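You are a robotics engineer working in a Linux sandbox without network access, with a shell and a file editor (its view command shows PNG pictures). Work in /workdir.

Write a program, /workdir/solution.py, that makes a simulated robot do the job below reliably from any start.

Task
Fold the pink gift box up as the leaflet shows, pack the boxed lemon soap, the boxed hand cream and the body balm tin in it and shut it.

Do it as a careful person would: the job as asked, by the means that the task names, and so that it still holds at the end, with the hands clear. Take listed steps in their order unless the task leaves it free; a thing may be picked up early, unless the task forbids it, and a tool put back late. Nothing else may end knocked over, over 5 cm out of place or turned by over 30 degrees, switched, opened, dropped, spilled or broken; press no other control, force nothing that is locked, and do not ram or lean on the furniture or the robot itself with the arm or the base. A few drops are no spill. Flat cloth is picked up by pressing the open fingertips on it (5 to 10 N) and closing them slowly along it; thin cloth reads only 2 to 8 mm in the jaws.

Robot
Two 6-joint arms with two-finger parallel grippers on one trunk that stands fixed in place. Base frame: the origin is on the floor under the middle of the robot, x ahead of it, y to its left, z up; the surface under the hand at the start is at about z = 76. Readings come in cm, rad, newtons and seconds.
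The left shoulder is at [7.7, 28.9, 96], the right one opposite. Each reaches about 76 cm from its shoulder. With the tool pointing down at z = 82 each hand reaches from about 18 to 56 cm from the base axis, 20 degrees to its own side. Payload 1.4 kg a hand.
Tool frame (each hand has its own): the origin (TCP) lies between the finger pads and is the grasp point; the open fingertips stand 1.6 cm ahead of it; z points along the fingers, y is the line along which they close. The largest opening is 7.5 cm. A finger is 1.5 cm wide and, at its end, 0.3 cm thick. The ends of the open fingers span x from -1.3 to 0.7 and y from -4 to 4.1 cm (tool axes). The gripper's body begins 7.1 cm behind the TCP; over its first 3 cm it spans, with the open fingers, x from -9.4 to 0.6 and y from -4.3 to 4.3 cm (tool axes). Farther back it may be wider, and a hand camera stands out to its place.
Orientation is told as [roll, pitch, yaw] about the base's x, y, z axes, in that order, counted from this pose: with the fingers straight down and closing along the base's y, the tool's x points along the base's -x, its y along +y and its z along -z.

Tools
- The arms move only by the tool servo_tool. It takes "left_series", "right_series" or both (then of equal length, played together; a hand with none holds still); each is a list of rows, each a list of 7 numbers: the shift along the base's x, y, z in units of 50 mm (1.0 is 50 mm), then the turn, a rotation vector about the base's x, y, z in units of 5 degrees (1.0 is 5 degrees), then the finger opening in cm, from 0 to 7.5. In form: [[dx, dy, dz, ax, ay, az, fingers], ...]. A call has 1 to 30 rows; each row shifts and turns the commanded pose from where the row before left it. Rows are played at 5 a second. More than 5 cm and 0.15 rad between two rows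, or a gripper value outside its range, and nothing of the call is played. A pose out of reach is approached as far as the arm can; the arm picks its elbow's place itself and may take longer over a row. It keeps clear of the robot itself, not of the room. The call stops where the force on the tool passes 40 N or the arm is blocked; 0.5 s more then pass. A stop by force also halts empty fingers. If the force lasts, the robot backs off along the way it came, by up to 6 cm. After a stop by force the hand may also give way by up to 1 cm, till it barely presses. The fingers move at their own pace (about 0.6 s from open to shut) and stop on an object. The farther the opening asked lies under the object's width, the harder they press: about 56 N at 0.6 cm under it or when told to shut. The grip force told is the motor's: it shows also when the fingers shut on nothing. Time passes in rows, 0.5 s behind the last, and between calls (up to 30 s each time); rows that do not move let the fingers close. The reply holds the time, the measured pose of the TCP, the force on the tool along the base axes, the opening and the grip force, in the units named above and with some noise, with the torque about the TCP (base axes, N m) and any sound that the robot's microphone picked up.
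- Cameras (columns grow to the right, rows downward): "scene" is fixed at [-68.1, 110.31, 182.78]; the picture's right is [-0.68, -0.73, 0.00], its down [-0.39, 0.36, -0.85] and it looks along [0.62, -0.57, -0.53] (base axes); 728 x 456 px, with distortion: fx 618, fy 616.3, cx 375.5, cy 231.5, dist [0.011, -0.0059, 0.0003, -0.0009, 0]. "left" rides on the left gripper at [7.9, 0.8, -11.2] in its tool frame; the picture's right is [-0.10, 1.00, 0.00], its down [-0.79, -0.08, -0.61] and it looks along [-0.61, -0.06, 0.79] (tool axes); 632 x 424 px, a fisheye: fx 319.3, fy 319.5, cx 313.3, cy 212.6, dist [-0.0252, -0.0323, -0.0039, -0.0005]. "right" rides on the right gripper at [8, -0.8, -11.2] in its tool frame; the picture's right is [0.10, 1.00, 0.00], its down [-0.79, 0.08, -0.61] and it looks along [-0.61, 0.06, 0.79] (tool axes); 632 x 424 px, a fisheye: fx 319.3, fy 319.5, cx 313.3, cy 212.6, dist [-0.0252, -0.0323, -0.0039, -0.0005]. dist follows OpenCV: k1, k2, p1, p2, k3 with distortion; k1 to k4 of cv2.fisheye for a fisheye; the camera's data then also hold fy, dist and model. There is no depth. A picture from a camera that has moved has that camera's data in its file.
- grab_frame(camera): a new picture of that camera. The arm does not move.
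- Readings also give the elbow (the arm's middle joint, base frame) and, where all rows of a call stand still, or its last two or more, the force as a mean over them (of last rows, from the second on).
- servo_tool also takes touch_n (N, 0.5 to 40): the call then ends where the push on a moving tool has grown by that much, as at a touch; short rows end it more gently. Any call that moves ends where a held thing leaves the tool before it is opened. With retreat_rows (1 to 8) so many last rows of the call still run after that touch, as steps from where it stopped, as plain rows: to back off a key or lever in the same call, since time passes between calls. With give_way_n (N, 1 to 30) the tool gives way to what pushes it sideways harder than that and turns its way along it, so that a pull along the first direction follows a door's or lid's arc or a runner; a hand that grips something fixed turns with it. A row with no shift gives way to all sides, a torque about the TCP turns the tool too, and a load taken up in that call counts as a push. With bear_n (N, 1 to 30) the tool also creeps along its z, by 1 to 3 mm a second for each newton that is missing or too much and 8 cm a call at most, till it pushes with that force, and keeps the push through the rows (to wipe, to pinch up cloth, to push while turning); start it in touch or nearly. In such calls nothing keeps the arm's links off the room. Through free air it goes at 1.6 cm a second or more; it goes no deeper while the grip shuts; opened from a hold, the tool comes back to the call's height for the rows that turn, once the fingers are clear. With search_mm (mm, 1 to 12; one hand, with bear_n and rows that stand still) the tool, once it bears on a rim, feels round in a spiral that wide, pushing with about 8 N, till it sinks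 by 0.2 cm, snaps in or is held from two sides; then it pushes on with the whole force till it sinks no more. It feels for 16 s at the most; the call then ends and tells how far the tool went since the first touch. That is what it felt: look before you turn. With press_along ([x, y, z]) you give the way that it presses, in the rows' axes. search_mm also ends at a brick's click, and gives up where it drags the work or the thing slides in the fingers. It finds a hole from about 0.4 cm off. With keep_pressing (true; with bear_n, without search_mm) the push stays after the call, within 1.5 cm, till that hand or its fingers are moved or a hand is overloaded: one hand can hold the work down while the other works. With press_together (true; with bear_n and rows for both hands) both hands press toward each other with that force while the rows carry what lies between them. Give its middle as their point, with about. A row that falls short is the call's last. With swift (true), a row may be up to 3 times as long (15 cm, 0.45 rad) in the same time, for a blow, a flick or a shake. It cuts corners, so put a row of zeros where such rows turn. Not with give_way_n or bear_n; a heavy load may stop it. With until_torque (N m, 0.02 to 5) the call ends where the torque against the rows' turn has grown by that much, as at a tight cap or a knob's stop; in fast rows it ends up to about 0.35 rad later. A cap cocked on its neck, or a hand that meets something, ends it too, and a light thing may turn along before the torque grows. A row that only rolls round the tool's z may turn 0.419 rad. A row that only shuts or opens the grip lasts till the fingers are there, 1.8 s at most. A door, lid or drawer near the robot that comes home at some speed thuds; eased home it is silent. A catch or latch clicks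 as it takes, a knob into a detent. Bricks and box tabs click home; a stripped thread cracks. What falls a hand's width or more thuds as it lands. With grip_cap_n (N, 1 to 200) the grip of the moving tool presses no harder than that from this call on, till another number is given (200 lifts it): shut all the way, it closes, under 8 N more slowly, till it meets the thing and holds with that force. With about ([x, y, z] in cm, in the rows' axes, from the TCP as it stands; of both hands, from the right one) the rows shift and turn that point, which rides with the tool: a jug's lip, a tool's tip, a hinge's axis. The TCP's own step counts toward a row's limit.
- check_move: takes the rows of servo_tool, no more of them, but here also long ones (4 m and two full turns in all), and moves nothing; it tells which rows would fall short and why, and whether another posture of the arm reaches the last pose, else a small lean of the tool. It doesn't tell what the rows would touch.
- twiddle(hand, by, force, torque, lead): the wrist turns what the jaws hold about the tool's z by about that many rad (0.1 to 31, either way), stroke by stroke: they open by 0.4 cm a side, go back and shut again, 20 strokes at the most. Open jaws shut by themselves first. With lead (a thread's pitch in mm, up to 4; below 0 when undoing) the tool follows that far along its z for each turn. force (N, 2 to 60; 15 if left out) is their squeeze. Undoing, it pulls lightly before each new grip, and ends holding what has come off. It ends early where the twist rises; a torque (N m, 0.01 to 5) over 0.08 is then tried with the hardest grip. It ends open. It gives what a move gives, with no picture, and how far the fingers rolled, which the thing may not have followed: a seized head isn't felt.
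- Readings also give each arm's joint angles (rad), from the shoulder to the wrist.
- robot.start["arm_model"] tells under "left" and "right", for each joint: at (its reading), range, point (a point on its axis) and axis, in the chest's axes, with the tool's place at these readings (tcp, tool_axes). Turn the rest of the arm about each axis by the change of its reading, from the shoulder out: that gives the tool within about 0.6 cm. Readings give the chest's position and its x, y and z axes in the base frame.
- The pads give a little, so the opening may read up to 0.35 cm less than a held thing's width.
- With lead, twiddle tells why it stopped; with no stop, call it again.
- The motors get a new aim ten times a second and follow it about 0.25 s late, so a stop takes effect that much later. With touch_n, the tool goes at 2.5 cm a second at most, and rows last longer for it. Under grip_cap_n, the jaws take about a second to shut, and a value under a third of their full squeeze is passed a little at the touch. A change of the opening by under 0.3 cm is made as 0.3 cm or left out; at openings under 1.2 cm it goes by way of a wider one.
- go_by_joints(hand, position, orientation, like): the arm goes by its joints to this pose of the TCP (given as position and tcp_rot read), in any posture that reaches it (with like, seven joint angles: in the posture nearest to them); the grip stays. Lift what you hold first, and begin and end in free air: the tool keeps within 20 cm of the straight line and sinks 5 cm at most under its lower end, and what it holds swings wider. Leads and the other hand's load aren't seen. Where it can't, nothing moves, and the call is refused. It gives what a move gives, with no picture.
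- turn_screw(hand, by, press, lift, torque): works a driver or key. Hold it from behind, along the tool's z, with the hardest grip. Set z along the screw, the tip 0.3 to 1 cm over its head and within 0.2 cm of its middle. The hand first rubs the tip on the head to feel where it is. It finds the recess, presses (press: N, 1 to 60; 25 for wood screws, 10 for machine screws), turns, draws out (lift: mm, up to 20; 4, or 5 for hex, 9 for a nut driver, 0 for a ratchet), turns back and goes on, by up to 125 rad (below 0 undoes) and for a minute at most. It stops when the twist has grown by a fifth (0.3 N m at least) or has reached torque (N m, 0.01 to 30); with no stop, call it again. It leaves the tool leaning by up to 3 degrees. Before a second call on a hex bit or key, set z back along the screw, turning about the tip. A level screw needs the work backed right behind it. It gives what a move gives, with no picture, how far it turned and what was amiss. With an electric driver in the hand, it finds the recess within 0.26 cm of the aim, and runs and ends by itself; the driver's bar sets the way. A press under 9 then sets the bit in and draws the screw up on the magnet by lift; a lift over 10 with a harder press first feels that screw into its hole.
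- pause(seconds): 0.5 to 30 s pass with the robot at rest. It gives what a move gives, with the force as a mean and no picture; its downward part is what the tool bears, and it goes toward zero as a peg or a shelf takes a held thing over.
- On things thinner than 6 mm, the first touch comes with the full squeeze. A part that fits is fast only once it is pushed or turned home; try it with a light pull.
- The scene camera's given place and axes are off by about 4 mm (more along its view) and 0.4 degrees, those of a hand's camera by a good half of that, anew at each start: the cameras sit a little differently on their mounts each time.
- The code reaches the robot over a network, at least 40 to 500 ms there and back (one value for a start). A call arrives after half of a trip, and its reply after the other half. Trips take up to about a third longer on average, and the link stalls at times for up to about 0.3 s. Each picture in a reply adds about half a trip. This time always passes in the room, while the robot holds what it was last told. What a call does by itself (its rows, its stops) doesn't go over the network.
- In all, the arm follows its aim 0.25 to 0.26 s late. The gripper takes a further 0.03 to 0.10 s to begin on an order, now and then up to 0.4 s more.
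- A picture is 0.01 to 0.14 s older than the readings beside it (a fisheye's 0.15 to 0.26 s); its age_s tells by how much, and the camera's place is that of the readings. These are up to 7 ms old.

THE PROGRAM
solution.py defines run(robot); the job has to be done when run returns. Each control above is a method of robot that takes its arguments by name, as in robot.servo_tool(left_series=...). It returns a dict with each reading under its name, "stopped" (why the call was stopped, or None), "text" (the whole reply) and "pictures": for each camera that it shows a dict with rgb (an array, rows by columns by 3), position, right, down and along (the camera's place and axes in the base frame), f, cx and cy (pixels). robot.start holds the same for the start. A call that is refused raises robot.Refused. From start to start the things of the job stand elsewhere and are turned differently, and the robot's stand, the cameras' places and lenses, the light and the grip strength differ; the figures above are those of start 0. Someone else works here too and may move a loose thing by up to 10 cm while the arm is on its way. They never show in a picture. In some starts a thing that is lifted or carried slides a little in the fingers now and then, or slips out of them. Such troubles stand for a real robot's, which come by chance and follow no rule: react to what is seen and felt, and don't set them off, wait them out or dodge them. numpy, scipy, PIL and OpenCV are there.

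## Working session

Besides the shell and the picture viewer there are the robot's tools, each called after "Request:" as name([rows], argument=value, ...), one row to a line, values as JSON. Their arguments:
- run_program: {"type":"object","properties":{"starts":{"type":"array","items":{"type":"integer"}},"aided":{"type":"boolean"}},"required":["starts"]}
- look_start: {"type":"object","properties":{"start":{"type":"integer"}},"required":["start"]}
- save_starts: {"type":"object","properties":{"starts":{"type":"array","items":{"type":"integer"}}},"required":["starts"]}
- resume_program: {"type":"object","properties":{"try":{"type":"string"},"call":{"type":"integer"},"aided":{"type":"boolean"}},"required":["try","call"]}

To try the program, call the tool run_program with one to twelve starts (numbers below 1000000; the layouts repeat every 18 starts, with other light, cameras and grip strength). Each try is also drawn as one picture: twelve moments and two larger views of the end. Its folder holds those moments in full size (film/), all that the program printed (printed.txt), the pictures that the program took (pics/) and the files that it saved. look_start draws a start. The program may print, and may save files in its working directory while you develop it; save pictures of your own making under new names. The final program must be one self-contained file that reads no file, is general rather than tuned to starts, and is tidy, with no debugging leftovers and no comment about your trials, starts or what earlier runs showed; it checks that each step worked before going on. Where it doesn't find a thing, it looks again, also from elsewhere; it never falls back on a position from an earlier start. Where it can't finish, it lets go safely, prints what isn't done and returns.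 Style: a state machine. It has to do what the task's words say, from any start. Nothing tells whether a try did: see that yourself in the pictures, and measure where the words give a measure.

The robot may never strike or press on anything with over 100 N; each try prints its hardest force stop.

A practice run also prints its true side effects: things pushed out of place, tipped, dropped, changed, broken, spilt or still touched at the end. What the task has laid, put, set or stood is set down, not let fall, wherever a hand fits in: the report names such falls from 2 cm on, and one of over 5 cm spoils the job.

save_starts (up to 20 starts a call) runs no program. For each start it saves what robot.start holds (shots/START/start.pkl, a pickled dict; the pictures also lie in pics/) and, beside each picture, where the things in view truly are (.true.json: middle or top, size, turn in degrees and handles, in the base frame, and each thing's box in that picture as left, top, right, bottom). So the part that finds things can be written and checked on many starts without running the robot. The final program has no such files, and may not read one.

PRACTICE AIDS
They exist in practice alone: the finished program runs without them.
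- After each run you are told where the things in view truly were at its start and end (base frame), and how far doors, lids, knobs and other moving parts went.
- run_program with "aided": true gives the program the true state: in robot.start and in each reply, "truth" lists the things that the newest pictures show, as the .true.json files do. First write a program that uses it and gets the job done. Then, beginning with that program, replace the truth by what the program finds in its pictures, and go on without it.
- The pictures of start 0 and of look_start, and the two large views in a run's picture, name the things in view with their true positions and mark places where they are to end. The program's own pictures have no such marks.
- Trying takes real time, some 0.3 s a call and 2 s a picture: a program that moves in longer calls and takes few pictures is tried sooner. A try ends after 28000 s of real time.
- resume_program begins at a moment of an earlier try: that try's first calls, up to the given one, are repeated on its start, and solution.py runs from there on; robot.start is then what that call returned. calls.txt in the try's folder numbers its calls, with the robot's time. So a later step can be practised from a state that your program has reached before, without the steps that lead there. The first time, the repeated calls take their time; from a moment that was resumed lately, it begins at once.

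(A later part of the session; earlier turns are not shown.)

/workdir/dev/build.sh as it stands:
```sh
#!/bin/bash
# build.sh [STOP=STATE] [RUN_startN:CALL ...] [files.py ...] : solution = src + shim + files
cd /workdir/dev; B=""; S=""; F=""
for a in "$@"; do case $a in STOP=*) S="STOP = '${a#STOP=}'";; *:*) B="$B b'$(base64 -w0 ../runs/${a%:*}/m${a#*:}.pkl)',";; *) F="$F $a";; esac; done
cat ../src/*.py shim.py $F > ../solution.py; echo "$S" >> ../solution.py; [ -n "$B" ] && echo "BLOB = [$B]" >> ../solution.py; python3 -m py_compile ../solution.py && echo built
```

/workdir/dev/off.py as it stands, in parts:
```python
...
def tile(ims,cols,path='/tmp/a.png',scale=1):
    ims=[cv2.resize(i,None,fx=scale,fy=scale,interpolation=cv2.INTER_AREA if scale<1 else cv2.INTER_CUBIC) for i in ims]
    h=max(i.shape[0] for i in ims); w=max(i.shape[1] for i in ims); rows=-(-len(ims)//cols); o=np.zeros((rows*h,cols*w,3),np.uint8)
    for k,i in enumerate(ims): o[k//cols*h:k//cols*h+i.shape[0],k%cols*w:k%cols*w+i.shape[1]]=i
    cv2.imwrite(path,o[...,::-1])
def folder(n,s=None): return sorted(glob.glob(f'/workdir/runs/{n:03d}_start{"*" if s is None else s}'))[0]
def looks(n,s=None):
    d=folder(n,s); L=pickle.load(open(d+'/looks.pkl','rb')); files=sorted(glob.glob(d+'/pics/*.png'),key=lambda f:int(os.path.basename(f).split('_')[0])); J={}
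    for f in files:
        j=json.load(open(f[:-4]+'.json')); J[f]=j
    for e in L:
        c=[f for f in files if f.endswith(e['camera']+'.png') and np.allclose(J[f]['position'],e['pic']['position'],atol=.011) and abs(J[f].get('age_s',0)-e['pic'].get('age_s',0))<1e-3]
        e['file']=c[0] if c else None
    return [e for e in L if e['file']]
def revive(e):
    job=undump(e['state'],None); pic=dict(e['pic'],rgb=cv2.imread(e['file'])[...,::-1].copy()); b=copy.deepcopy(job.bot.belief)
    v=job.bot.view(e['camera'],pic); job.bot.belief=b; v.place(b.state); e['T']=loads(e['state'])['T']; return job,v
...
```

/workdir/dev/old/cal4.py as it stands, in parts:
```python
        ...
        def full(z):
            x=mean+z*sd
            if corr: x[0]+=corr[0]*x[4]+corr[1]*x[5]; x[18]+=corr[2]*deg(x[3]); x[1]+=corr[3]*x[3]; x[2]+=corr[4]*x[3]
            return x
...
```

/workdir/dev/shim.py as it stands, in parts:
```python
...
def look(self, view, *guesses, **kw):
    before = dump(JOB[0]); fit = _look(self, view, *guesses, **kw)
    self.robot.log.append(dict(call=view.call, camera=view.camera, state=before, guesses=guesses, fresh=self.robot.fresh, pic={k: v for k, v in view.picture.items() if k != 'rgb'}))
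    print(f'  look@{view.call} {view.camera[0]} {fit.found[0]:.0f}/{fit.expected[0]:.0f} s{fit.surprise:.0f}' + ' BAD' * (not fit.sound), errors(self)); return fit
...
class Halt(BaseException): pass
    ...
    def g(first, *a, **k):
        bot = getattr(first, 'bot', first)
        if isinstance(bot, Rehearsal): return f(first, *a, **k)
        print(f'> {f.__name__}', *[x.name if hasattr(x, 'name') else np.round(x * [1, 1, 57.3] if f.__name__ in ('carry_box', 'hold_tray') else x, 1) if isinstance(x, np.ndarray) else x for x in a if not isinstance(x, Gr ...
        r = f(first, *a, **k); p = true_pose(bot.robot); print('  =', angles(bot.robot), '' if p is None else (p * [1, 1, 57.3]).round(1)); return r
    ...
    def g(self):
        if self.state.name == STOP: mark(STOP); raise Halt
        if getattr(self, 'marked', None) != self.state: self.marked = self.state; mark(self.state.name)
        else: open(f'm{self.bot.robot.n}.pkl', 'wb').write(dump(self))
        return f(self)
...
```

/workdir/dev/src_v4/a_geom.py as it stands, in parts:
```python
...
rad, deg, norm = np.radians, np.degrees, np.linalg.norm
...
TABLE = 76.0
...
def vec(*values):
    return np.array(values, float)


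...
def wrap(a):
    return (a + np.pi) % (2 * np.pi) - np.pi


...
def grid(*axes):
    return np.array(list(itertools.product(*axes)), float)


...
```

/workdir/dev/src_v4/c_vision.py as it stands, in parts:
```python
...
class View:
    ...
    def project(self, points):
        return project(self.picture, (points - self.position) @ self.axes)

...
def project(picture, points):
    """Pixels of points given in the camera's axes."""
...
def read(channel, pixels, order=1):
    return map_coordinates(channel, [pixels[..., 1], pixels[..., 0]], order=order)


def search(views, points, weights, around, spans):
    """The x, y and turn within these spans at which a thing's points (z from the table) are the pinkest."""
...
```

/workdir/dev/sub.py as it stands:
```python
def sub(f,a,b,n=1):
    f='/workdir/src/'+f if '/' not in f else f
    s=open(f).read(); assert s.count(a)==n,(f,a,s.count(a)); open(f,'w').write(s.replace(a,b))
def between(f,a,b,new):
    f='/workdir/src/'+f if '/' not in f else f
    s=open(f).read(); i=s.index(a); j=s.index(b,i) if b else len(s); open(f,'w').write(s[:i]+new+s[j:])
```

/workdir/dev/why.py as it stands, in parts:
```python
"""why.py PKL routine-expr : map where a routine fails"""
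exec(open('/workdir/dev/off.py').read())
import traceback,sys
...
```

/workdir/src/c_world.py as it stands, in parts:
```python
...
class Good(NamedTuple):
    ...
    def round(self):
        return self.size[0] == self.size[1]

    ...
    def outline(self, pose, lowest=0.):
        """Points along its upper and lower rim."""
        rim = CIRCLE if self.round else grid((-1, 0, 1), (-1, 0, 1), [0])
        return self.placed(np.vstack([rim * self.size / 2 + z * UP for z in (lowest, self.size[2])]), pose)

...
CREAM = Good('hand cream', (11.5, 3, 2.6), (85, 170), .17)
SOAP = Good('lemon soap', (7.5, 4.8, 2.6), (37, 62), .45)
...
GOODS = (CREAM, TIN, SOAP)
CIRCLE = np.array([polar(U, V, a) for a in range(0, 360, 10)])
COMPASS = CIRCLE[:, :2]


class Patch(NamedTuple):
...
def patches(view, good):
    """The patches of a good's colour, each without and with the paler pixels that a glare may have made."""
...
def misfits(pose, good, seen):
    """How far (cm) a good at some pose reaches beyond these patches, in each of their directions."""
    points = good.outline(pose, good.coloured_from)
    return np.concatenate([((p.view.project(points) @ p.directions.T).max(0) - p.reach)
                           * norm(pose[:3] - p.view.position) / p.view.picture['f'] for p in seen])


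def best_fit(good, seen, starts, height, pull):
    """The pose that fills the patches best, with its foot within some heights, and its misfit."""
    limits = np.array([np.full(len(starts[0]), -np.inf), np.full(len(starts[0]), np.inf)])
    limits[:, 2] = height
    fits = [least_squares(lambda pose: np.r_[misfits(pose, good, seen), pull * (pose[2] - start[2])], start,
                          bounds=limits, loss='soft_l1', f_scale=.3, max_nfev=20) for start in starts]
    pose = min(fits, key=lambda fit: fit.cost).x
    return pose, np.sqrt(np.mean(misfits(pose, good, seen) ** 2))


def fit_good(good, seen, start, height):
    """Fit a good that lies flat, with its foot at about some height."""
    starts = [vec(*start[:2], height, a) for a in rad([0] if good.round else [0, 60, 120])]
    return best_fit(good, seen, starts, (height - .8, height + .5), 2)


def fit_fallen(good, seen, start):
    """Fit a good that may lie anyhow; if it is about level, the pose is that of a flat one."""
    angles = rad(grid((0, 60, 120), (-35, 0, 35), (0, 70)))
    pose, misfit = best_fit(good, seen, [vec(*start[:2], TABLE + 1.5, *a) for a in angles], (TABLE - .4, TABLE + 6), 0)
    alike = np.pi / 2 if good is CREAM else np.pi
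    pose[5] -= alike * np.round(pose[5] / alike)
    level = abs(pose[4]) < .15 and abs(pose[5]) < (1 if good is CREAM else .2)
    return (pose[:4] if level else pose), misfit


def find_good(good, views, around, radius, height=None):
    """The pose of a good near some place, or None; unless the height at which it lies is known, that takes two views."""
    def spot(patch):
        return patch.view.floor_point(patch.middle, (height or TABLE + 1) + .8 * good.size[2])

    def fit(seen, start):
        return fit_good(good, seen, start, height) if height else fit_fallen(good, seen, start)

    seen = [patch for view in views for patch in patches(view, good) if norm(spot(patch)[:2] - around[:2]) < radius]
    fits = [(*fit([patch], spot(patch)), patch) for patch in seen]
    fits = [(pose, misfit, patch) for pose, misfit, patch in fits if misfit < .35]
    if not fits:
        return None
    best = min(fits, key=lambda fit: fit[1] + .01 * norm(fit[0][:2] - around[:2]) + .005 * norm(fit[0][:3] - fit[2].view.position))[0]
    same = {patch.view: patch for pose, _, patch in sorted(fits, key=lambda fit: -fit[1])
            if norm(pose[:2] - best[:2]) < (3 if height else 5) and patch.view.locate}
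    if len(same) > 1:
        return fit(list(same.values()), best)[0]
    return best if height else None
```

Request:
resume_program(try="083_start67", call=419, aided=true)

```text
start 67: the program ran to its end; ended at 1217 s after 130 calls; force stops 0; side effects: none; picture: runs/092_start67/film.png
truly, at the start (base frame, cm): pink gift box middle [31.8, 6.3, 76.1], turned 156.0 degrees; boxed lemon soap middle [56.9, 12.6, 78.3], turned -93.0 degrees; pink gift box inside top [31.8, 6.1, 76.3], turned 156.0 degrees; boxed hand cream middle [55.8, -1.4, 78.3], turned -93.0 degrees; body balm tin middle [54.8, -13.8, 78.2], turned -95.0 degrees; pink gift box wall top middle [37.7, 19.1, 76.1], turned to -0.0 degrees (shut 90.0, open 0.0); pink gift box front wall middle [36.5, 16.5, 76.1], turned to -0.0 degrees (shut 90.0, open 0.0); pink gift box inner wall middle [38.9, 21.7, 76.1], turned to -0.0 degrees (shut 90.0, open 0.0); pink gift box left back ear middle [37.8, -8.7, 76.1], turned to 0.0 degrees (shut 90.0, open 0.0); pink gift box left lid wing middle [32.3, -18.4, 76.1], turned to 0.0 degrees (shut 90.0, open 0.0); pink gift box back wall middle [27.2, -3.9, 76.1], turned to -0.0 degrees (shut 90.0, open 0.0); pink gift box right front ear middle [25.8, 21.4, 76.1], turned to -0.0 degrees (shut 90.0, open 0.0); pink gift box lid middle [22.7, -13.7, 76.1], turned to -0.0 degrees (shut 90.0, open 0.0); pink gift box right side middle [21.2, 11.2, 76.1], turned to 0.0 degrees (shut 90.0, open 0.0); pink gift box left front ear middle [47.1, 11.7, 76.1], turned to -0.0 degrees (shut 90.0, open 0.0); pink gift box left side middle [42.5, 1.4, 76.1], turned to -0.0 degrees (shut 90.0, open 0.0)
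truly, at the end (base frame, cm): pink gift box middle [32.5, -2.0, 76.1], turned 178.0 degrees; boxed lemon soap middle [30.8, -5.4, 77.6], turned 0.0 degrees; pink gift box inside top [32.5, -2.2, 76.3], turned 178.0 degrees; boxed hand cream middle [37.5, -2.0, 77.6], turned -92.0 degrees; body balm tin middle [29.8, 1.5, 77.5], turned 85.0 degrees; pink gift box right back ear middle [25.9, -10.2, 78.7], turned to 87.0 degrees (shut 90.0, open 0.0); pink gift box right side middle [23.4, -1.7, 78.7], turned to 89.9 degrees (shut 90.0, open 0.0); pink gift box back wall middle [32.2, -12.6, 77.8], turned to 39.6 degrees (shut 90.0, open 0.0); pink gift box left back ear middle [38.6, -10.7, 78.7], turned to 87.5 degrees (shut 90.0, open 0.0); pink gift box wall top middle [32.8, 6.4, 81.3], turned to 86.4 degrees (shut 90.0, open 0.0); pink gift box inner wall middle [32.8, 6.0, 78.8], turned to 92.8 degrees (shut 90.0, open 0.0); pink gift box left side middle [41.7, -2.3, 78.7], turned to 89.1 degrees (shut 90.0, open 0.0); pink gift box front wall middle [32.9, 6.7, 78.7], turned to 89.4 degrees (shut 90.0, open 0.0); pink gift box right front ear middle [26.6, 6.6, 78.7], turned to 89.6 degrees (shut 90.0, open 0.0); pink gift box lid middle [31.8, -20.9, 84.6], turned to -0.2 degrees (shut 90.0, open 0.0); pink gift box right lid wing middle [23.2, -19.6, 86.3], turned to 89.1 degrees (shut 90.0, open 0.0)
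truly, parts that move: pink gift box wall top turns from 90 (shut) to 0 (open) degrees: -0 at the start, -0.1 to 87.7 on the way, 86.4 at the end; pink gift box front wall turns from 90 (shut) to 0 (open) degrees: -0 at the start, -0.1 to 91.1 on the way, 89.4 at the end; pink gift box inner wall turns from 90 (shut) to 0 (open) degrees: -0 at the start, -0 to 126.9 on the way, 92.8 at the end; pink gift box left back ear turns from 90 (shut) to 0 (open) degrees: 0 at the start, -19.7 to 150.4 on the way, 87.5 at the end; pink gift box left lid wing turns from 90 (shut) to 0 (open) degrees: 0 at the start, -0.1 to 154.7 on the way, 90.3 at the end; pink gift box back wall turns from 90 (shut) to 0 (open) degrees: -0 at the start, -2 to 42.8 on the way, 39.6 at the end; pink gift box right front ear turns from 90 (shut) to 0 (open) degrees: -0 at the start, -18.3 to 150.3 on the way, 89.6 at the end; pink gift box lid turns from 90 (shut) to 0 (open) degrees: -0 at the start, -1.7 to 14.1 on the way, -0.2 at the end
```

Request:
resume_program(try="083_start68", call=399, aided=true)

```text
start 68: the program ran to its end; ended at 1194 s after 126 calls; force stops 0; side effects: none; picture: runs/093_start68/film.png
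truly, at the start (base frame, cm): pink gift box middle [39.0, -9.6, 76.1], turned 170.0 degrees; boxed lemon soap middle [61.9, 11.3, 78.3], turned -91.0 degrees; pink gift box inside top [38.9, -9.8, 76.3], turned 170.0 degrees; boxed hand cream middle [61.1, -2.7, 78.3], turned -91.0 degrees; body balm tin middle [60.5, -15.2, 78.2], turned -93.0 degrees; gift box leaflet middle [44.6, 47.3, 89.3], turned -102.0 degrees; pink gift box back wall middle [36.9, -20.7, 76.1], turned to -0.0 degrees (shut 90.0, open 0.0); pink gift box right back ear middle [25.4, -18.5, 76.1], turned to 0.0 degrees (shut 90.0, open 0.0); pink gift box lid middle [35.0, -31.2, 76.1], turned to 0.0 degrees (shut 90.0, open 0.0); pink gift box right lid wing middle [24.4, -29.6, 76.1], turned to 0.0 degrees (shut 90.0, open 0.0); pink gift box right side middle [27.4, -7.5, 76.1], turned to 0.0 degrees (shut 90.0, open 0.0); pink gift box left back ear middle [48.4, -22.8, 76.1], turned to 0.0 degrees (shut 90.0, open 0.0); pink gift box left lid wing middle [45.4, -33.5, 76.1], turned to 0.0 degrees (shut 90.0, open 0.0); pink gift box lid flap middle [33.1, -41.3, 76.1], turned to 0.0 degrees (shut 90.0, open 0.0); pink gift box left side middle [50.5, -11.8, 76.1], turned to 0.0 degrees (shut 90.0, open 0.0); pink gift box front wall middle [41.0, 1.4, 76.1], turned to -0.0 degrees (shut 90.0, open 0.0)
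truly, at the end (base frame, cm): pink gift box middle [32.9, -1.9, 76.1], turned 177.0 degrees; boxed lemon soap middle [30.6, -5.6, 77.6], turned 175.0 degrees; pink gift box inside top [32.9, -2.1, 76.3], turned 177.0 degrees; boxed hand cream middle [37.7, -2.3, 77.6], turned 86.0 degrees; body balm tin middle [30.5, 1.1, 77.5], turned 64.0 degrees; pink gift box right back ear middle [26.2, -10.0, 78.7], turned to 87.1 degrees (shut 90.0, open 0.0); pink gift box back wall middle [32.3, -12.5, 77.8], turned to 39.5 degrees (shut 90.0, open 0.0); pink gift box right side middle [23.8, -1.4, 78.7], turned to 89.6 degrees (shut 90.0, open 0.0); pink gift box left back ear middle [38.8, -10.7, 78.7], turned to 87.3 degrees (shut 90.0, open 0.0); pink gift box wall top middle [33.4, 6.4, 81.3], turned to 86.2 degrees (shut 90.0, open 0.0); pink gift box lid flap middle [31.6, -26.8, 91.8], turned to 56.8 degrees (shut 90.0, open 0.0); pink gift box left side middle [42.1, -2.4, 78.7], turned to 89.0 degrees (shut 90.0, open 0.0); pink gift box inner wall middle [33.4, 6.1, 78.8], turned to 93.0 degrees (shut 90.0, open 0.0); pink gift box front wall middle [33.4, 6.8, 78.7], turned to 89.4 degrees (shut 90.0, open 0.0); pink gift box right front ear middle [27.2, 6.8, 78.7], turned to 89.6 degrees (shut 90.0, open 0.0); pink gift box lid middle [31.9, -20.8, 84.6], turned to -0.1 degrees (shut 90.0, open 0.0)
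truly, parts that move: pink gift box back wall turns from 90 (shut) to 0 (open) degrees: -0 at the start, -2 to 44.7 on the way, 39.5 at the end; pink gift box right back ear turns from 90 (shut) to 0 (open) degrees: 0 at the start, -16.4 to 149.5 on the way, 87.1 at the end; pink gift box lid turns from 90 (shut) to 0 (open) degrees: 0 at the start, -1.4 to 12.8 on the way, -0.1 at the end; pink gift box right lid wing turns from 90 (shut) to 0 (open) degrees: 0 at the start, 0 to 153.7 on the way, 89.6 at the end; pink gift box right side turns from 90 (shut) to 0 (open) degrees: 0 at the start, 0 to 142.1 on the way, 89.6 at the end; pink gift box left back ear turns from 90 (shut) to 0 (open) degrees: 0 at the start, -16.3 to 149.8 on the way, 87.3 at the end; pink gift box left lid wing turns from 90 (shut) to 0 (open) degrees: 0 at the start, -0.3 to 155.2 on the way, 90.5 at the end; pink gift box lid flap turns from 90 (shut) to 0 (open) degrees: 0 at the start, -13.9 to 109.1 on the way, 56.8 at the end
```

Request:
resume_program(try="083_start65", call=461, aided=true)

```text
start 65: the program ran to its end; ended at 1116 s after 92 calls; force stops 1, the hardest at 40 N; side effects: none; picture: runs/094_start65/film.png
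truly, at the start (base frame, cm): pink gift box middle [30.2, -13.5, 76.1], turned -169.0 degrees; boxed lemon soap middle [53.9, 2.3, 78.3], turned -89.0 degrees; pink gift box inside top [30.2, -13.7, 76.3], turned -169.0 degrees; boxed hand cream middle [53.7, -11.7, 78.3], turned -89.0 degrees; body balm tin middle [53.5, -24.2, 78.2], turned -91.0 degrees; pink gift box wall top middle [27.6, 0.3, 76.1], turned to -0.0 degrees (shut 90.0, open 0.0); pink gift box inner wall middle [27.0, 3.1, 76.1], turned to -0.0 degrees (shut 90.0, open 0.0); pink gift box front wall middle [28.1, -2.5, 76.1], turned to -0.0 degrees (shut 90.0, open 0.0); pink gift box right front ear middle [16.6, -4.7, 76.1], turned to -0.0 degrees (shut 90.0, open 0.0); pink gift box left front ear middle [39.6, -0.3, 76.1], turned to -0.0 degrees (shut 90.0, open 0.0); pink gift box back wall middle [32.3, -24.6, 76.1], turned to -0.0 degrees (shut 90.0, open 0.0); pink gift box right back ear middle [20.8, -26.7, 76.1], turned to 0.0 degrees (shut 90.0, open 0.0); pink gift box lid middle [34.3, -35.1, 76.1], turned to 0.0 degrees (shut 90.0, open 0.0); pink gift box right lid wing middle [23.9, -37.4, 76.1], turned to 0.0 degrees (shut 90.0, open 0.0); pink gift box right side middle [18.7, -15.7, 76.1], turned to 0.0 degrees (shut 90.0, open 0.0); pink gift box left side middle [41.7, -11.3, 76.1], turned to 0.0 degrees (shut 90.0, open 0.0)
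truly, at the end (base frame, cm): pink gift box middle [33.2, -2.1, 76.1], turned 177.0 degrees; boxed lemon soap middle [30.7, -5.7, 77.6], turned -2.0 degrees; pink gift box inside top [33.2, -2.3, 76.3], turned 177.0 degrees; boxed hand cream middle [37.8, -2.3, 77.6], turned 85.0 degrees; body balm tin middle [30.1, 1.4, 77.5], turned 75.0 degrees; pink gift box right back ear middle [26.5, -10.3, 78.7], turned to 86.6 degrees (shut 90.0, open 0.0); pink gift box right side middle [24.1, -1.6, 78.7], turned to 89.5 degrees (shut 90.0, open 0.0); pink gift box back wall middle [32.7, -12.8, 77.7], turned to 38.3 degrees (shut 90.0, open 0.0); pink gift box left back ear middle [39.1, -10.9, 78.7], turned to 87.0 degrees (shut 90.0, open 0.0); pink gift box lid flap middle [31.9, -27.3, 91.5], turned to 57.2 degrees (shut 90.0, open 0.0); pink gift box wall top middle [33.6, 6.2, 81.3], turned to 86.6 degrees (shut 90.0, open 0.0); pink gift box inner wall middle [33.6, 5.8, 78.8], turned to 92.5 degrees (shut 90.0, open 0.0); pink gift box right front ear middle [27.4, 6.5, 78.7], turned to 89.6 degrees (shut 90.0, open 0.0); pink gift box left side middle [42.4, -2.6, 78.7], turned to 89.0 degrees (shut 90.0, open 0.0); pink gift box front wall middle [33.7, 6.6, 78.7], turned to 89.4 degrees (shut 90.0, open 0.0); pink gift box right lid wing middle [23.6, -19.8, 86.1], turned to 89.4 degrees (shut 90.0, open 0.0)
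truly, parts that move: pink gift box wall top turns from 90 (shut) to 0 (open) degrees: -0 at the start, -0 to 87.7 on the way, 86.6 at the end; pink gift box inner wall turns from 90 (shut) to 0 (open) degrees: -0 at the start, -0 to 126.2 on the way, 92.5 at the end; pink gift box front wall turns from 90 (shut) to 0 (open) degrees: -0 at the start, -0.5 to 90.5 on the way, 89.4 at the end; pink gift box right front ear turns from 90 (shut) to 0 (open) degrees: -0 at the start, -8.8 to 151.6 on the way, 89.6 at the end; pink gift box left front ear turns from 90 (shut) to 0 (open) degrees: -0 at the start, -24.8 to 142.9 on the way, 89.6 at the end; pink gift box back wall turns from 90 (shut) to 0 (open) degrees: -0 at the start, -0.1 to 38.8 on the way, 38.3 at the end; pink gift box right back ear turns from 90 (shut) to 0 (open) degrees: 0 at the start, -8.8 to 149.5 on the way, 86.6 at the end; pink gift box lid turns from 90 (shut) to 0 (open) degrees: 0 at the start, -1.2 to 13.8 on the way, -0.1 at the end
```

```bash
cd /workdir; for d in runs/09[0-4]_*; do echo "== $d"; sed -n '/DROPPED/,$p' $d/log.txt | grep -v -E "look@|^  = |^## " | cut -c1-130 | head -32; done
```

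```text
== runs/090_start71
DROPPED [('body balm tin', [35.7, 6.6, 82.6], 9.0, 6)]
Setback: dev drop.
  good body balm tin [ 35.8   6.5  81.4 127. ] [35.7, 6.6, 82.6] 9.0 6
  good body balm tin [35.8  6.7 81.4 20.5] [35.7, 6.6, 82.6] 9.0 6
> pack_good body balm tin [35.8  6.7 81.4  0.4] @497 t1088
  good body balm tin [30.2  2.1 76.2 -3.8] [30.3, 2.0, 77.5] -132.0 0
  good lemon soap [ 60.   -0.9  76.9 100.7] [59.6, -1.6, 78.3] -79.0 0
> pack_good lemon soap [60.  -0.9 76.9  1.8] @515 t1127
  good lemon soap [30.3 -6.  76.1 -1.7] [30.5, -6.0, 77.6] -2.0 0
END LID calls 531 sim 1152 real 160 fw90 wt85 iw94 bw40 f58? Fs89 Ffe90? Fbe87 Fw90? Ns90 Nfe90 Nbe87 Nw89
== runs/091_start69
DROPPED [('boxed lemon soap', [34.6, -4.9, 79.2], 178.0, 29)]
Setback: dev drop.
  good lemon soap [ 34.6  -4.6  77.8  -3.3 -28.3   3.3] [34.6, -4.9, 79.2] 178.0 28
> pack_good lemon soap [34.6 -4.6 77.8 -0.1 -0.5  0.1] @538 t1080
  good lemon soap [31.  -5.6 76.  -1.9] [30.6, -6.0, 77.6] 178.0 0
END LID calls 552 sim 1098 real 102 fw89 wt86 iw93 bw39 f59? Fs89 Ffe90? Fbe87 Fw90? Ns90 Nfe90 Nbe87 Nw89
== runs/092_start67
DROPPED [('boxed lemon soap', [46.9, -3.2, 79.7], -2.0, 90)]
Setback: dev drop.
  good lemon soap [ 47.1  -3.5  78.2 167.8 -85.4   8.2] [46.9, -3.2, 79.7] -2.0 90
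> slide_free lemon soap [47.1 -3.5 78.2  2.9 -1.5  0.1] @493 t1091
  good lemon soap [47.3 -4.  76.5  2.3 19.3 -0.4] [47.0, -3.8, 77.3] 3.0 179
> pack_good lemon soap [47.3 -4.  76.5  0.   0.3 -0. ] @508 t1131
  TEXT 515 stopped in row 1 (right hand): the held thing left the tool; the commanded  [0.0, 0.0] [1. 1.]
Setback: stopped in row 1 (right hand): the held thing left the tool; the commanded pose is now the measured one.
  good lemon soap [47.  -3.9 76.7 -2.4 22.6  0.8] [46.7, -3.6, 77.3] -3.0 180
> pack_good lemon soap [47.  -3.9 76.7 -0.   0.4  0. ] @531 t1186
  good lemon soap [31.7 -5.5 75.9 -0.6] [30.8, -5.4, 77.6] 0.0 180
END LID calls 549 sim 1217 real 188 fw89 wt86 iw93 bw40 f57? Fs89 Ffe90? Fbe88 Fw90? Ns90 Nfe90 Nbe87 Nw89
== runs/093_start68
DROPPED [('boxed hand cream', [33.5, 2.8, 80.7], 84.0, 35)]
Setback: dev drop.
  good hand cream [ 34.2   1.8  78.9  59.4 -27.9  21.3] [34.1, 1.9, 80.5] 60.0 31
> pack_good hand cream [34.2  1.8 78.9  1.  -0.5  0.4] @465 t1082
  good hand cream [37.7 -2.3 76.1 85.7] [37.7, -2.3, 77.6] 86.0 0
  good body balm tin [ 60.9 -15.5  76.9 -12.6] [61.0, -15.2, 78.2] -92.0 0
> pack_good body balm tin [ 60.9 -15.5  76.9  -0.2] @485 t1115
  good body balm tin [30.2  1.1 76.3  1.7] [30.5, 1.1, 77.5] 64.0 0
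  good lemon soap [62.  11.4 76.7 89.6] [62.1, 11.3, 78.3] -90.0 0
> pack_good lemon soap [62.  11.4 76.7  1.6] @507 t1162
  good lemon soap [30.8 -6.  76.3 -4.9] [30.6, -5.6, 77.6] 175.0 0
END LID calls 525 sim 1194 real 211 fw89 wt86 iw93 bw40 f57 Fs89 Ffe90? Fbe87 Fw90? Ns90 Nfe90 Nbe87 Nw90?
== runs/094_start65
DROPPED [('body balm tin', [37.2, -3.1, 80.1], 93.0, 0)]
Setback: dev drop.
  good body balm tin [37.2 -3.5 78.8  9.3] [37.2, -3.1, 80.1] 93.0 0
  good body balm tin [37.1 -3.4 78.8  0.1] [37.2, -3.1, 80.1] 93.0 0
> pack_good body balm tin [37.1 -3.4 78.8  0. ] @516 t1059
  good body balm tin [ 30.    1.1  76.2 -22.2] [30.1, 1.4, 77.5] 75.0 0
  good lemon soap [53.7  2.2 77.  90.9] [53.9, 2.2, 78.3] -89.0 0
> pack_good lemon soap [53.7  2.2 77.   1.6] @536 t1092
  good lemon soap [31.2 -6.  76.1 -0.3] [30.7, -5.7, 77.6] -2.0 0
END LID calls 553 sim 1116 real 133 fw89 wt87 iw92 bw38 f57 Fs89 Ffe90? Fbe87 Fw91? Ns90 Nfe90 Nbe87 Nw89
```

```bash
cd /workdir/dev; cat off.py; grep -n -B4 "19.3 -0.4" ../runs/092_start67/log.txt | cut -c1-100; ls ../runs/092_start67/pics | tail -24
```

```text
"""offline replay of logged looks"""
import glob,os,json
exec(''.join(open(f).read() for f in sorted(glob.glob('/workdir/src/*.py'))+['/workdir/dev/shim.py']))
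Bot.look,Bot.view=_look,_view
Job.note_good=_note; find_leaflet=_leaf
def tile(ims,cols,path='/tmp/a.png',scale=1):
    ims=[cv2.resize(i,None,fx=scale,fy=scale,interpolation=cv2.INTER_AREA if scale<1 else cv2.INTER_CUBIC) for i in ims]
    h=max(i.shape[0] for i in ims); w=max(i.shape[1] for i in ims); rows=-(-len(ims)//cols); o=np.zeros((rows*h,cols*w,3),np.uint8)
    for k,i in enumerate(ims): o[k//cols*h:k//cols*h+i.shape[0],k%cols*w:k%cols*w+i.shape[1]]=i
    cv2.imwrite(path,o[...,::-1])
def folder(n,s=None): return sorted(glob.glob(f'/workdir/runs/{n:03d}_start{"*" if s is None else s}'))[0]
def looks(n,s=None):
    d=folder(n,s); L=pickle.load(open(d+'/looks.pkl','rb')); files=sorted(glob.glob(d+'/pics/*.png'),key=lambda f:int(os.path.basename(f).split('_')[0])); J={}
    for f in files:
        j=json.load(open(f[:-4]+'.json')); J[f]=j
    for e in L:
        c=[f for f in files if f.endswith(e['camera']+'.png') and np.allclose(J[f]['position'],e['pic']['position'],atol=.011) and abs(J[f].get('age_s',0)-e['pic'].get('age_s',0))<1e-3]
        e['file']=c[0] if c else None
    return [e for e in L if e['file']]
def revive(e):
    job=undump(e['state'],None); pic=dict(e['pic'],rgb=cv2.imread(e['file'])[...,::-1].copy()); b=copy.deepcopy(job.bot.belief)
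    v=job.bot.view(e['camera'],pic); job.bot.belief=b; v.place(b.state); e['T']=loads(e['state'])['T']; return job,v
def truth_box(T,default=None,fresh=None):
    st=np.zeros(BOX_SIZE) if default is None else default.state.copy()
    for n,t in T.items():
        if 'now' in t and n in BLANK.names: st[crease_index(n)]=rad(t['now'])
    st[:3]=*T['']['centre'][:2],wrap(rad(T['']['yaw']-180)); x0=st[:3].copy()
    P=[(BLANK.names.index(n or 'base'),t['centre']) for n,t in T.items() if n in ('','front wall','wall top','back wall','lid','near side','far side') and (fresh is None or n in fresh or n=='')]
    def f(x):
        st[:3]=x; st[3]=rad(T['']['tilt']); R,t=Box(st).frames()
        return np.concatenate([(R[i]@np.r_[(lambda o:(o.min(0)+o.max(0))/2)(BLANK.panels[BLANK.names[i]][3]),0]+t[i]-c)[:2] for i,c in P]+[[(x[2]-x0[2])*3]])
    f(least_squares(f,x0).x); return Box(st)
def draw(v,belief,text=''):
    v.place(belief.state); im=v.picture['rgb'].copy(); im[v.clear==0]//=2; E=Edges(v,belief.box)
    if len(E.point):
        sh,f=find_edges(v,E.pixel,E.normal,np.full(len(E.point),3.),E.strip,E.lined)
        for p,f,g,l in zip(E.pixel,f,f&(abs(sh)<1.5),E.lined): cv2.circle(im,(int(p[0]*8),int(p[1]*8)),12,(0,255,255*int(l)) if g else (255,255,0) if f else (255,0,0),-1,cv2.LINE_AA,3)
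    cv2.putText(im,text,(5,20),0,.6,(255,255,0),2); return im
29-  = fw90? wt86? iw93? bw40? f57? Fs89? Ffe90? Fbe88? Fw90? Ns90? Nfe90? Nbe87? Nw89? [32.7 -2.1 -
30-  look@503 r 60/72 s0 e[ 0.1 -0.   0.3]? 
31-  look@505 r 44/58 s0 e[0.1 0.  0.3]? 
32-  look@507 r 83/88 s0 e[0.1 0.  0.3]? 
33:  good lemon soap [47.3 -4.  76.5  2.3 19.3 -0.4] [47.0, -3.8, 77.3] 3.0 179
548_right.json
548_right.png
550_right.json
550_right.png
560_right.json
560_right.png
562_right.json
562_right.png
564_right.json
564_right.png
579_left.json
579_left.png
582_right.json
582_right.png
584_right.json
584_right.png
586_right.json
586_right.png
588_right.json
588_right.png
600_right.json
600_right.png
608_right.json
608_right.png
```

```bash
cd /workdir/dev; export OMP_NUM_THREADS=1; cat > /tmp/t.py <<'EOF'
exec(open('/workdir/dev/off.py').read())
L=[e for e in looks(92) if e['call'] in (503,505,507)]
vs=[revive(e)[1] for e in L]; ims=[]
true=vec(47,-3.8,76,rad(3)); est=vec(47.3,-4,76.5,*rad([2.3,19.3,-.4]))
for v in vs:
    im=v.picture['rgb'].copy(); c=v.project(true[None,:3])[0].astype(int)
    im=cv2.resize(im,None,fx=3,fy=3)
    for pose,col in((true,(0,255,0)),(est,(255,0,0))):
        for p in v.project(SOAP.outline(pose)): cv2.circle(im,tuple((p*3+1).astype(int)),2,col,-1)
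    ims.append(im[max(c[1]*3-200,0):c[1]*3+200,max(c[0]*3-200,0):c[0]*3+200])
    print([len(p.reach) for p in patches(v,SOAP)], [np.sqrt(np.mean(misfits(q,SOAP,[p])**2)).round(2) for p in patches(v,SOAP) for q in (true,est)])
tile(ims,3)
EOF
python3 /tmp/t.py
```

```text
[36, 36] [np.float64(0.36), np.float64(0.16), np.float64(0.28), np.float64(0.16)]
[36, 36, 36, 36, 36, 36] [np.float64(0.54), np.float64(0.19), np.float64(18.23), np.float64(17.78), np.float64(16.92), np.float64(16.44), np.float64(0.47), np.float64(0.16), np.float64(18.23), np.float64(17.78), np.float64(16.92), np.float64(16.44)]
[27, 27] [np.float64(0.32), np.float64(0.13), np.float64(0.26), np.float64(0.18)]
```

View /tmp/a.png

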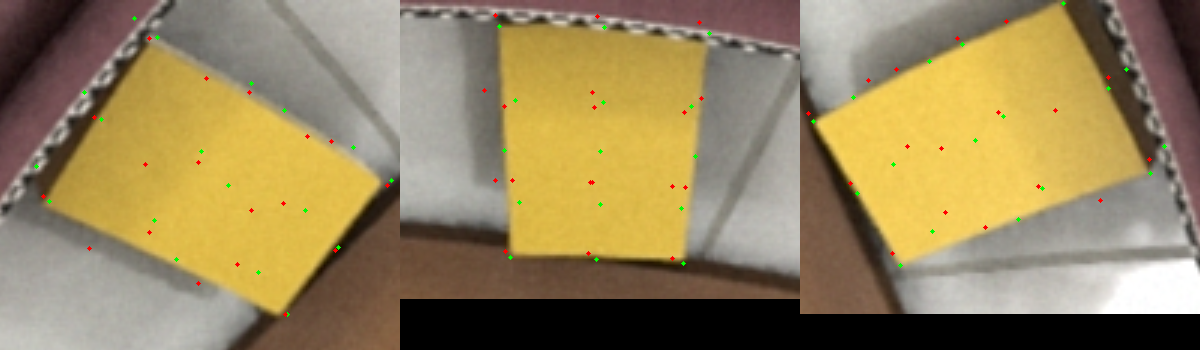

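```bash
cd /workdir/dev; export OMP_NUM_THREADS=1; cat > /tmp/t.py <<'EOF'
exec(open('/workdir/dev/off.py').read())
_ff=fit_fallen
def ff(good,seen,start):
    pose,m=_ff(good,seen,start)
    if len(seen)>1:
        p2,m2=best_fit(good,seen,[vec(*start[:2],TABLE+1.5,a) for a in rad([0,60,120])],(TABLE-.4,TABLE+6),0)
        print('   n',len(seen),'tipped',np.r_[pose[:3],deg(pose[3:])].round(1),round(m,2),'flat',np.r_[p2[:3],deg(p2[3:])].round(1),round(m2,2))
    return pose,m
fit_fallen=ff
for n in range(88,95):
    log=open(folder(n)+'/log.txt').read().split('\n'); L={e['call']:e for e in looks(n)}; k=0
    for i,l in enumerate(log):
        if l.startswith('  good') and i>3 and all(x.startswith('  look@') for x in log[i-3:i]) and k<3:
            k+=1; calls=[int(re.search(r'@(\d+)',x)[1]) for x in log[i-3:i]]; good=[g for g in GOODS if g.name in l][0]
            print(n,l.split(']')[1:]); vs=[revive(L[c])[1] for c in calls]; c=eval(re.findall(r'\[[^\]]*\]',l)[1]); t=time.time(); find_good(good,vs,np.array(c),13); print('   t %.1f'%(time.time()-t))
EOF
python3 /tmp/t.py
```

```text
88 [' [45.6, -1.9, 80.5', ' -2.0 37']
   n 3 tipped [45.5 -2.1 79.  -1.9 39.3  0.6] 0.21 flat [48.1 -1.8 75.6 -5.1] 1.71
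   t 1.3
88 [' [45.4, -2.2, 80.4', ' -3.0 36']
   n 3 tipped [45.4 -2.3 78.7 -2.6 37.4  0.6] 0.15 flat [46.3 -2.1 75.6 -5. ] 1.36
   t 1.4
88 [' [45.2, -2.6, 80.4', ' -4.0 36']
   n 3 tipped [45.2 -2.8 78.8 -3.5 37.4 -0.1] 0.11 flat [ 45.9  -2.5  75.6 173.4] 1.33
   t 1.4
89 [' [45.1, -1.2, 80.7', ' -4.0 40']
   n 3 tipped [ 45.2  -1.2  79.  178.6 -41.6  -1.7] 0.31 flat [48.  -0.6 75.6 -8.1] 1.95
   t 1.4
90 [' [64.5, -14.9, 78.3', ' -80.0 0']
   n 3 tipped [ 64.8 -15.1  76.3  99.6] 0.13 flat [ 64.8 -15.1  76.3  99.8] 0.13
   t 1.4
90 [' [35.7, 6.6, 82.6', ' 9.0 6']
   n 3 tipped [35.9  6.6 81.3 46.1  8.9 -2.2] 0.08 flat [36.   6.6 81.2 87.9] 0.12
   t 1.7
91 [' [34.6, -4.9, 79.2', ' 178.0 28']
   n 3 tipped [ 34.5  -4.5  77.8  -3.4 -27.6   2.3] 0.11 flat [34.4 -4.5 78.3 -1.9] 0.2
   t 1.4
92 [' [46.9, -3.2, 79.7', ' -2.0 90']
   n 3 tipped [ 47.2  -3.5  78.3 -10.   85.4  -6.1] 0.2 flat [49.  -3.5 77.  -2.5] 0.58
   t 1.4
92 [' [47.0, -3.8, 77.3', ' 3.0 179']
   n 3 tipped [47.3 -4.  76.6  2.3 19.4 -0.4] 0.15 flat [47.4 -4.  75.6  3.3] 0.26
   t 1.5
92 [' [46.7, -3.6, 77.3', ' -3.0 180']
   n 3 tipped [47.1 -3.8 76.8 -2.4 22.5  0.7] 0.13 flat [47.3 -3.7 75.6 -3.5] 0.3
   t 1.4
93 [' [60.2, -3.3, 78.3', ' -91.0 0']
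   n 3 tipped [59.9 -3.6 77.  88.7] 0.13 flat [59.9 -3.6 77.  87.8] 0.14
   t 1.4
93 [' [34.1, 1.9, 80.5', ' 60.0 31']
   n 3 tipped [ 34.2   1.8  78.9  59.1 -27.4  21.5] 0.12 flat [34.3  2.5 79.3 42.5] 0.37
   t 1.4
94 [' [37.2, -3.1, 80.1', ' 93.0 0']
   n 3 tipped [37.3 -3.4 80.2 20.4] 0.13 flat [ 37.3  -3.3  78.8 110.3] 0.14
   t 1.6
```

```bash
cd /workdir/dev; export OMP_NUM_THREADS=1; cat > p_.py <<'EOF'
from sub import *
sub('c_world.py', '''    angles = rad(grid((0, 60, 120), (-35, 0, 35), (0, 70)))
''', '''    on_table = fit_good(good, seen, start, TABLE + .3)
    if on_table[1] < .33:
        return on_table
    angles = rad(grid((0, 60, 120), (-35, 0, 35), (0, 70)))
''')
EOF
python3 p_.py; sed -i "s/p2,m2=best_fit.*/p2,m2=fit_good(good,seen,start,TABLE+.3)/" /tmp/t.py; python3 /tmp/t.py | grep -v "^   t "
```

```text
88 [' [45.6, -1.9, 80.5', ' -2.0 37']
   n 3 tipped [45.5 -2.1 79.  -1.9 39.3  0.6] 0.21 flat [48.1 -1.8 75.7 -5.1] 1.71
88 [' [45.4, -2.2, 80.4', ' -3.0 36']
   n 3 tipped [45.4 -2.3 78.7 -2.6 37.4  0.6] 0.15 flat [46.4 -2.1 75.5 -5.1] 1.36
88 [' [45.2, -2.6, 80.4', ' -4.0 36']
   n 3 tipped [45.2 -2.8 78.8 -3.5 37.4 -0.1] 0.11 flat [46.  -2.5 75.5 -6.6] 1.33
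89 [' [45.1, -1.2, 80.7', ' -4.0 40']
   n 3 tipped [ 45.2  -1.2  79.  178.6 -41.6  -1.7] 0.31 flat [47.8 -0.7 76.1 -5.4] 1.97
90 [' [64.5, -14.9, 78.3', ' -80.0 0']
   n 3 tipped [ 64.9 -15.1  76.2  99.8] 0.11 flat [ 64.9 -15.1  76.2  99.8] 0.11
90 [' [35.7, 6.6, 82.6', ' 9.0 6']
   n 3 tipped [35.9  6.6 81.3 46.1  8.9 -2.2] 0.08 flat [ 38.8   6.6  76.8 192.6] 0.95
91 [' [34.6, -4.9, 79.2', ' 178.0 28']
   n 3 tipped [ 34.5  -4.5  77.8  -3.4 -27.6   2.3] 0.11 flat [35.  -4.4 76.8 -2.7] 0.44
92 [' [46.9, -3.2, 79.7', ' -2.0 90']
   n 3 tipped [ 47.2  -3.5  78.3 -10.   85.4  -6.1] 0.19 flat [49.2 -3.5 76.7 -2.8] 0.58
92 [' [47.0, -3.8, 77.3', ' 3.0 179']
   n 3 tipped [47.3 -4.  75.8  3.3] 0.29 flat [47.3 -4.  75.8  3.3] 0.29
92 [' [46.7, -3.6, 77.3', ' -3.0 180']
   n 3 tipped [47.  -3.8 77.  -2.4 23.7  1.4] 0.16 flat [47.3 -3.7 75.7 -3.5] 0.34
93 [' [60.2, -3.3, 78.3', ' -91.0 0']
   n 3 tipped [60.1 -3.6 76.8 87.8] 0.15 flat [60.1 -3.6 76.8 87.8] 0.15
93 [' [34.1, 1.9, 80.5', ' 60.0 31']
   n 3 tipped [ 34.2   1.8  78.9  59.1 -27.4  21.5] 0.12 flat [35.7  2.  76.8 44.9] 0.8
94 [' [37.2, -3.1, 80.1', ' 93.0 0']
   n 3 tipped [37.3 -3.4 80.2 79.6] 0.13 flat [ 38.7  -3.5  76.8 -43.4] 0.45
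```

```bash
cd /workdir/dev; export OMP_NUM_THREADS=1; cat > p_.py <<'EOF'
from sub import *
sub('c_world.py', '''    if on_table[1] < .33:''', '''    if on_table[1] < MOST_MISFIT:''')
sub('c_world.py', '''if misfit < .35]''', '''if misfit < MOST_MISFIT]''')
sub('c_world.py', '''COMPASS = CIRCLE[:, :2]
''', '''COMPASS = CIRCLE[:, :2]
MOST_MISFIT = .37
''')
sub('c_world.py', '''    limits = np.array([np.full(len(starts[0]), -np.inf), np.full(len(starts[0]), np.inf)])
    limits[:, 2] = height
''', '''    limits = np.outer((-1, 1), (np.inf,) * 4 + (1.7,) * (len(starts[0]) - 4))
    limits[:, 2] = height
''')
sub('c_world.py', '''    alike = np.pi / 2 if good is CREAM else np.pi
    pose[5] -= alike * np.round(pose[5] / alike)
    level =''', '''    if good is CREAM:
        pose[5] = wrap(4 * pose[5]) / 4
    level =''')
EOF
python3 p_.py;  python3 /tmp/t.py | grep -v "^   t " | tail -18; grep -v "look@" ../runs/094_start65/log.txt | grep -B3 -A3 -E "FORCE|TEXT|Setback" | cut -c1-160 | head -20
```

```text
90 [' [64.5, -14.9, 78.3', ' -80.0 0']
   n 3 tipped [ 64.9 -15.1  76.2  99.8] 0.11 flat [ 64.9 -15.1  76.2  99.8] 0.11
90 [' [35.7, 6.6, 82.6', ' 9.0 6']
   n 3 tipped [35.9  6.6 81.3 36. ] 0.08 flat [ 38.8   6.6  76.8 102.6] 0.95
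91 [' [34.6, -4.9, 79.2', ' 178.0 28']
   n 3 tipped [ 34.5  -4.5  77.8  -3.4 -27.6   2.3] 0.11 flat [35.  -4.4 76.8 -2.7] 0.44
92 [' [46.9, -3.2, 79.7', ' -2.0 90']
   n 3 tipped [ 47.4  -2.9  79.1  37.5  42.5 -60.8] 0.51 flat [49.2 -3.5 76.7 -2.8] 0.58
92 [' [47.0, -3.8, 77.3', ' 3.0 179']
   n 3 tipped [47.3 -4.  75.8  3.3] 0.29 flat [47.3 -4.  75.8  3.3] 0.29
92 [' [46.7, -3.6, 77.3', ' -3.0 180']
   n 3 tipped [47.3 -3.7 75.7 -3.8] 0.31 flat [47.3 -3.7 75.7 -3.8] 0.31
93 [' [60.2, -3.3, 78.3', ' -91.0 0']
   n 3 tipped [60.1 -3.6 76.8 87.8] 0.15 flat [60.1 -3.6 76.8 87.8] 0.15
93 [' [34.1, 1.9, 80.5', ' 60.0 31']
   n 3 tipped [ 34.2   1.8  78.9  59.1 -27.4  21.5] 0.12 flat [35.7  2.  76.8 44.9] 0.8
94 [' [37.2, -3.1, 80.1', ' 93.0 0']
   n 3 tipped [ 37.3  -3.3  78.8 120.4] 0.14 flat [ 38.7  -3.5  76.8 -23.3] 0.45
  good body balm tin [ 53.4 -24.6  76.9   6.8] [53.5, -24.2, 78.2] -91.0 0
> pack_good body balm tin [ 53.4 -24.6  76.9   0.1] @483 t986
DROPPED [('body balm tin', [37.2, -3.1, 80.1], 93.0, 0)]
Setback: dev drop.
## RECOVER @495 t1008 fw89 wt87 iw92 bw38 f57? Fs89 Ffe90 Fbe87 Fw91 Ns90 Nfe90? Nbe87 Nw89? [33.2 -2.1 -3. ] [4.0, 7.05]
## PACK @508 t1041 fw89 wt87 iw92 bw38 f57? Fs89 Ffe90? Fbe87 Fw91 Ns90 Nfe90? Nbe87 Nw89 [33.2 -2.1 -3. ] []
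  good body balm tin [37.2 -3.5 78.8  9.3] [37.2, -3.1, 80.1] 93.0 0
```

```bash
cd /workdir/dev; export OMP_NUM_THREADS=1; cat > p_.py <<'EOF'
from sub import *
sub('c_world.py', '''(-35, 0, 35), (0, 70)))''', '''(-35, 0, 35, 85), (0, 70)))''')
EOF
python3 p_.py;  python3 /tmp/t.py | grep -v "^   t " | grep -A1 -E "^9[1-4]" | cut -c1-60; rm -rf src_v5; cp -r ../src src_v5; ./build.sh
```

```text
91 [' [34.6, -4.9, 79.2', ' 178.0 28']
   n 3 tipped [ 34.5  -4.5  77.8  -3.4 -27.6   2.3] 0.11 fla
92 [' [46.9, -3.2, 79.7', ' -2.0 90']
   n 3 tipped [ 47.2  -3.5  78.3 -10.   85.4  -6.1] 0.19 fla
92 [' [47.0, -3.8, 77.3', ' 3.0 179']
   n 3 tipped [47.3 -4.  75.8  3.3] 0.29 flat [47.3 -4.  75.
92 [' [46.7, -3.6, 77.3', ' -3.0 180']
   n 3 tipped [47.3 -3.7 75.7 -3.8] 0.31 flat [47.3 -3.7 75.
93 [' [60.2, -3.3, 78.3', ' -91.0 0']
   n 3 tipped [60.1 -3.6 76.8 87.8] 0.15 flat [60.1 -3.6 76.
93 [' [34.1, 1.9, 80.5', ' 60.0 31']
   n 3 tipped [ 34.2   1.8  78.9  59.1 -27.4  21.5] 0.12 fla
94 [' [37.2, -3.1, 80.1', ' 93.0 0']
   n 3 tipped [ 37.3  -3.3  78.8 120.4] 0.14 flat [ 38.7  -3
built
```

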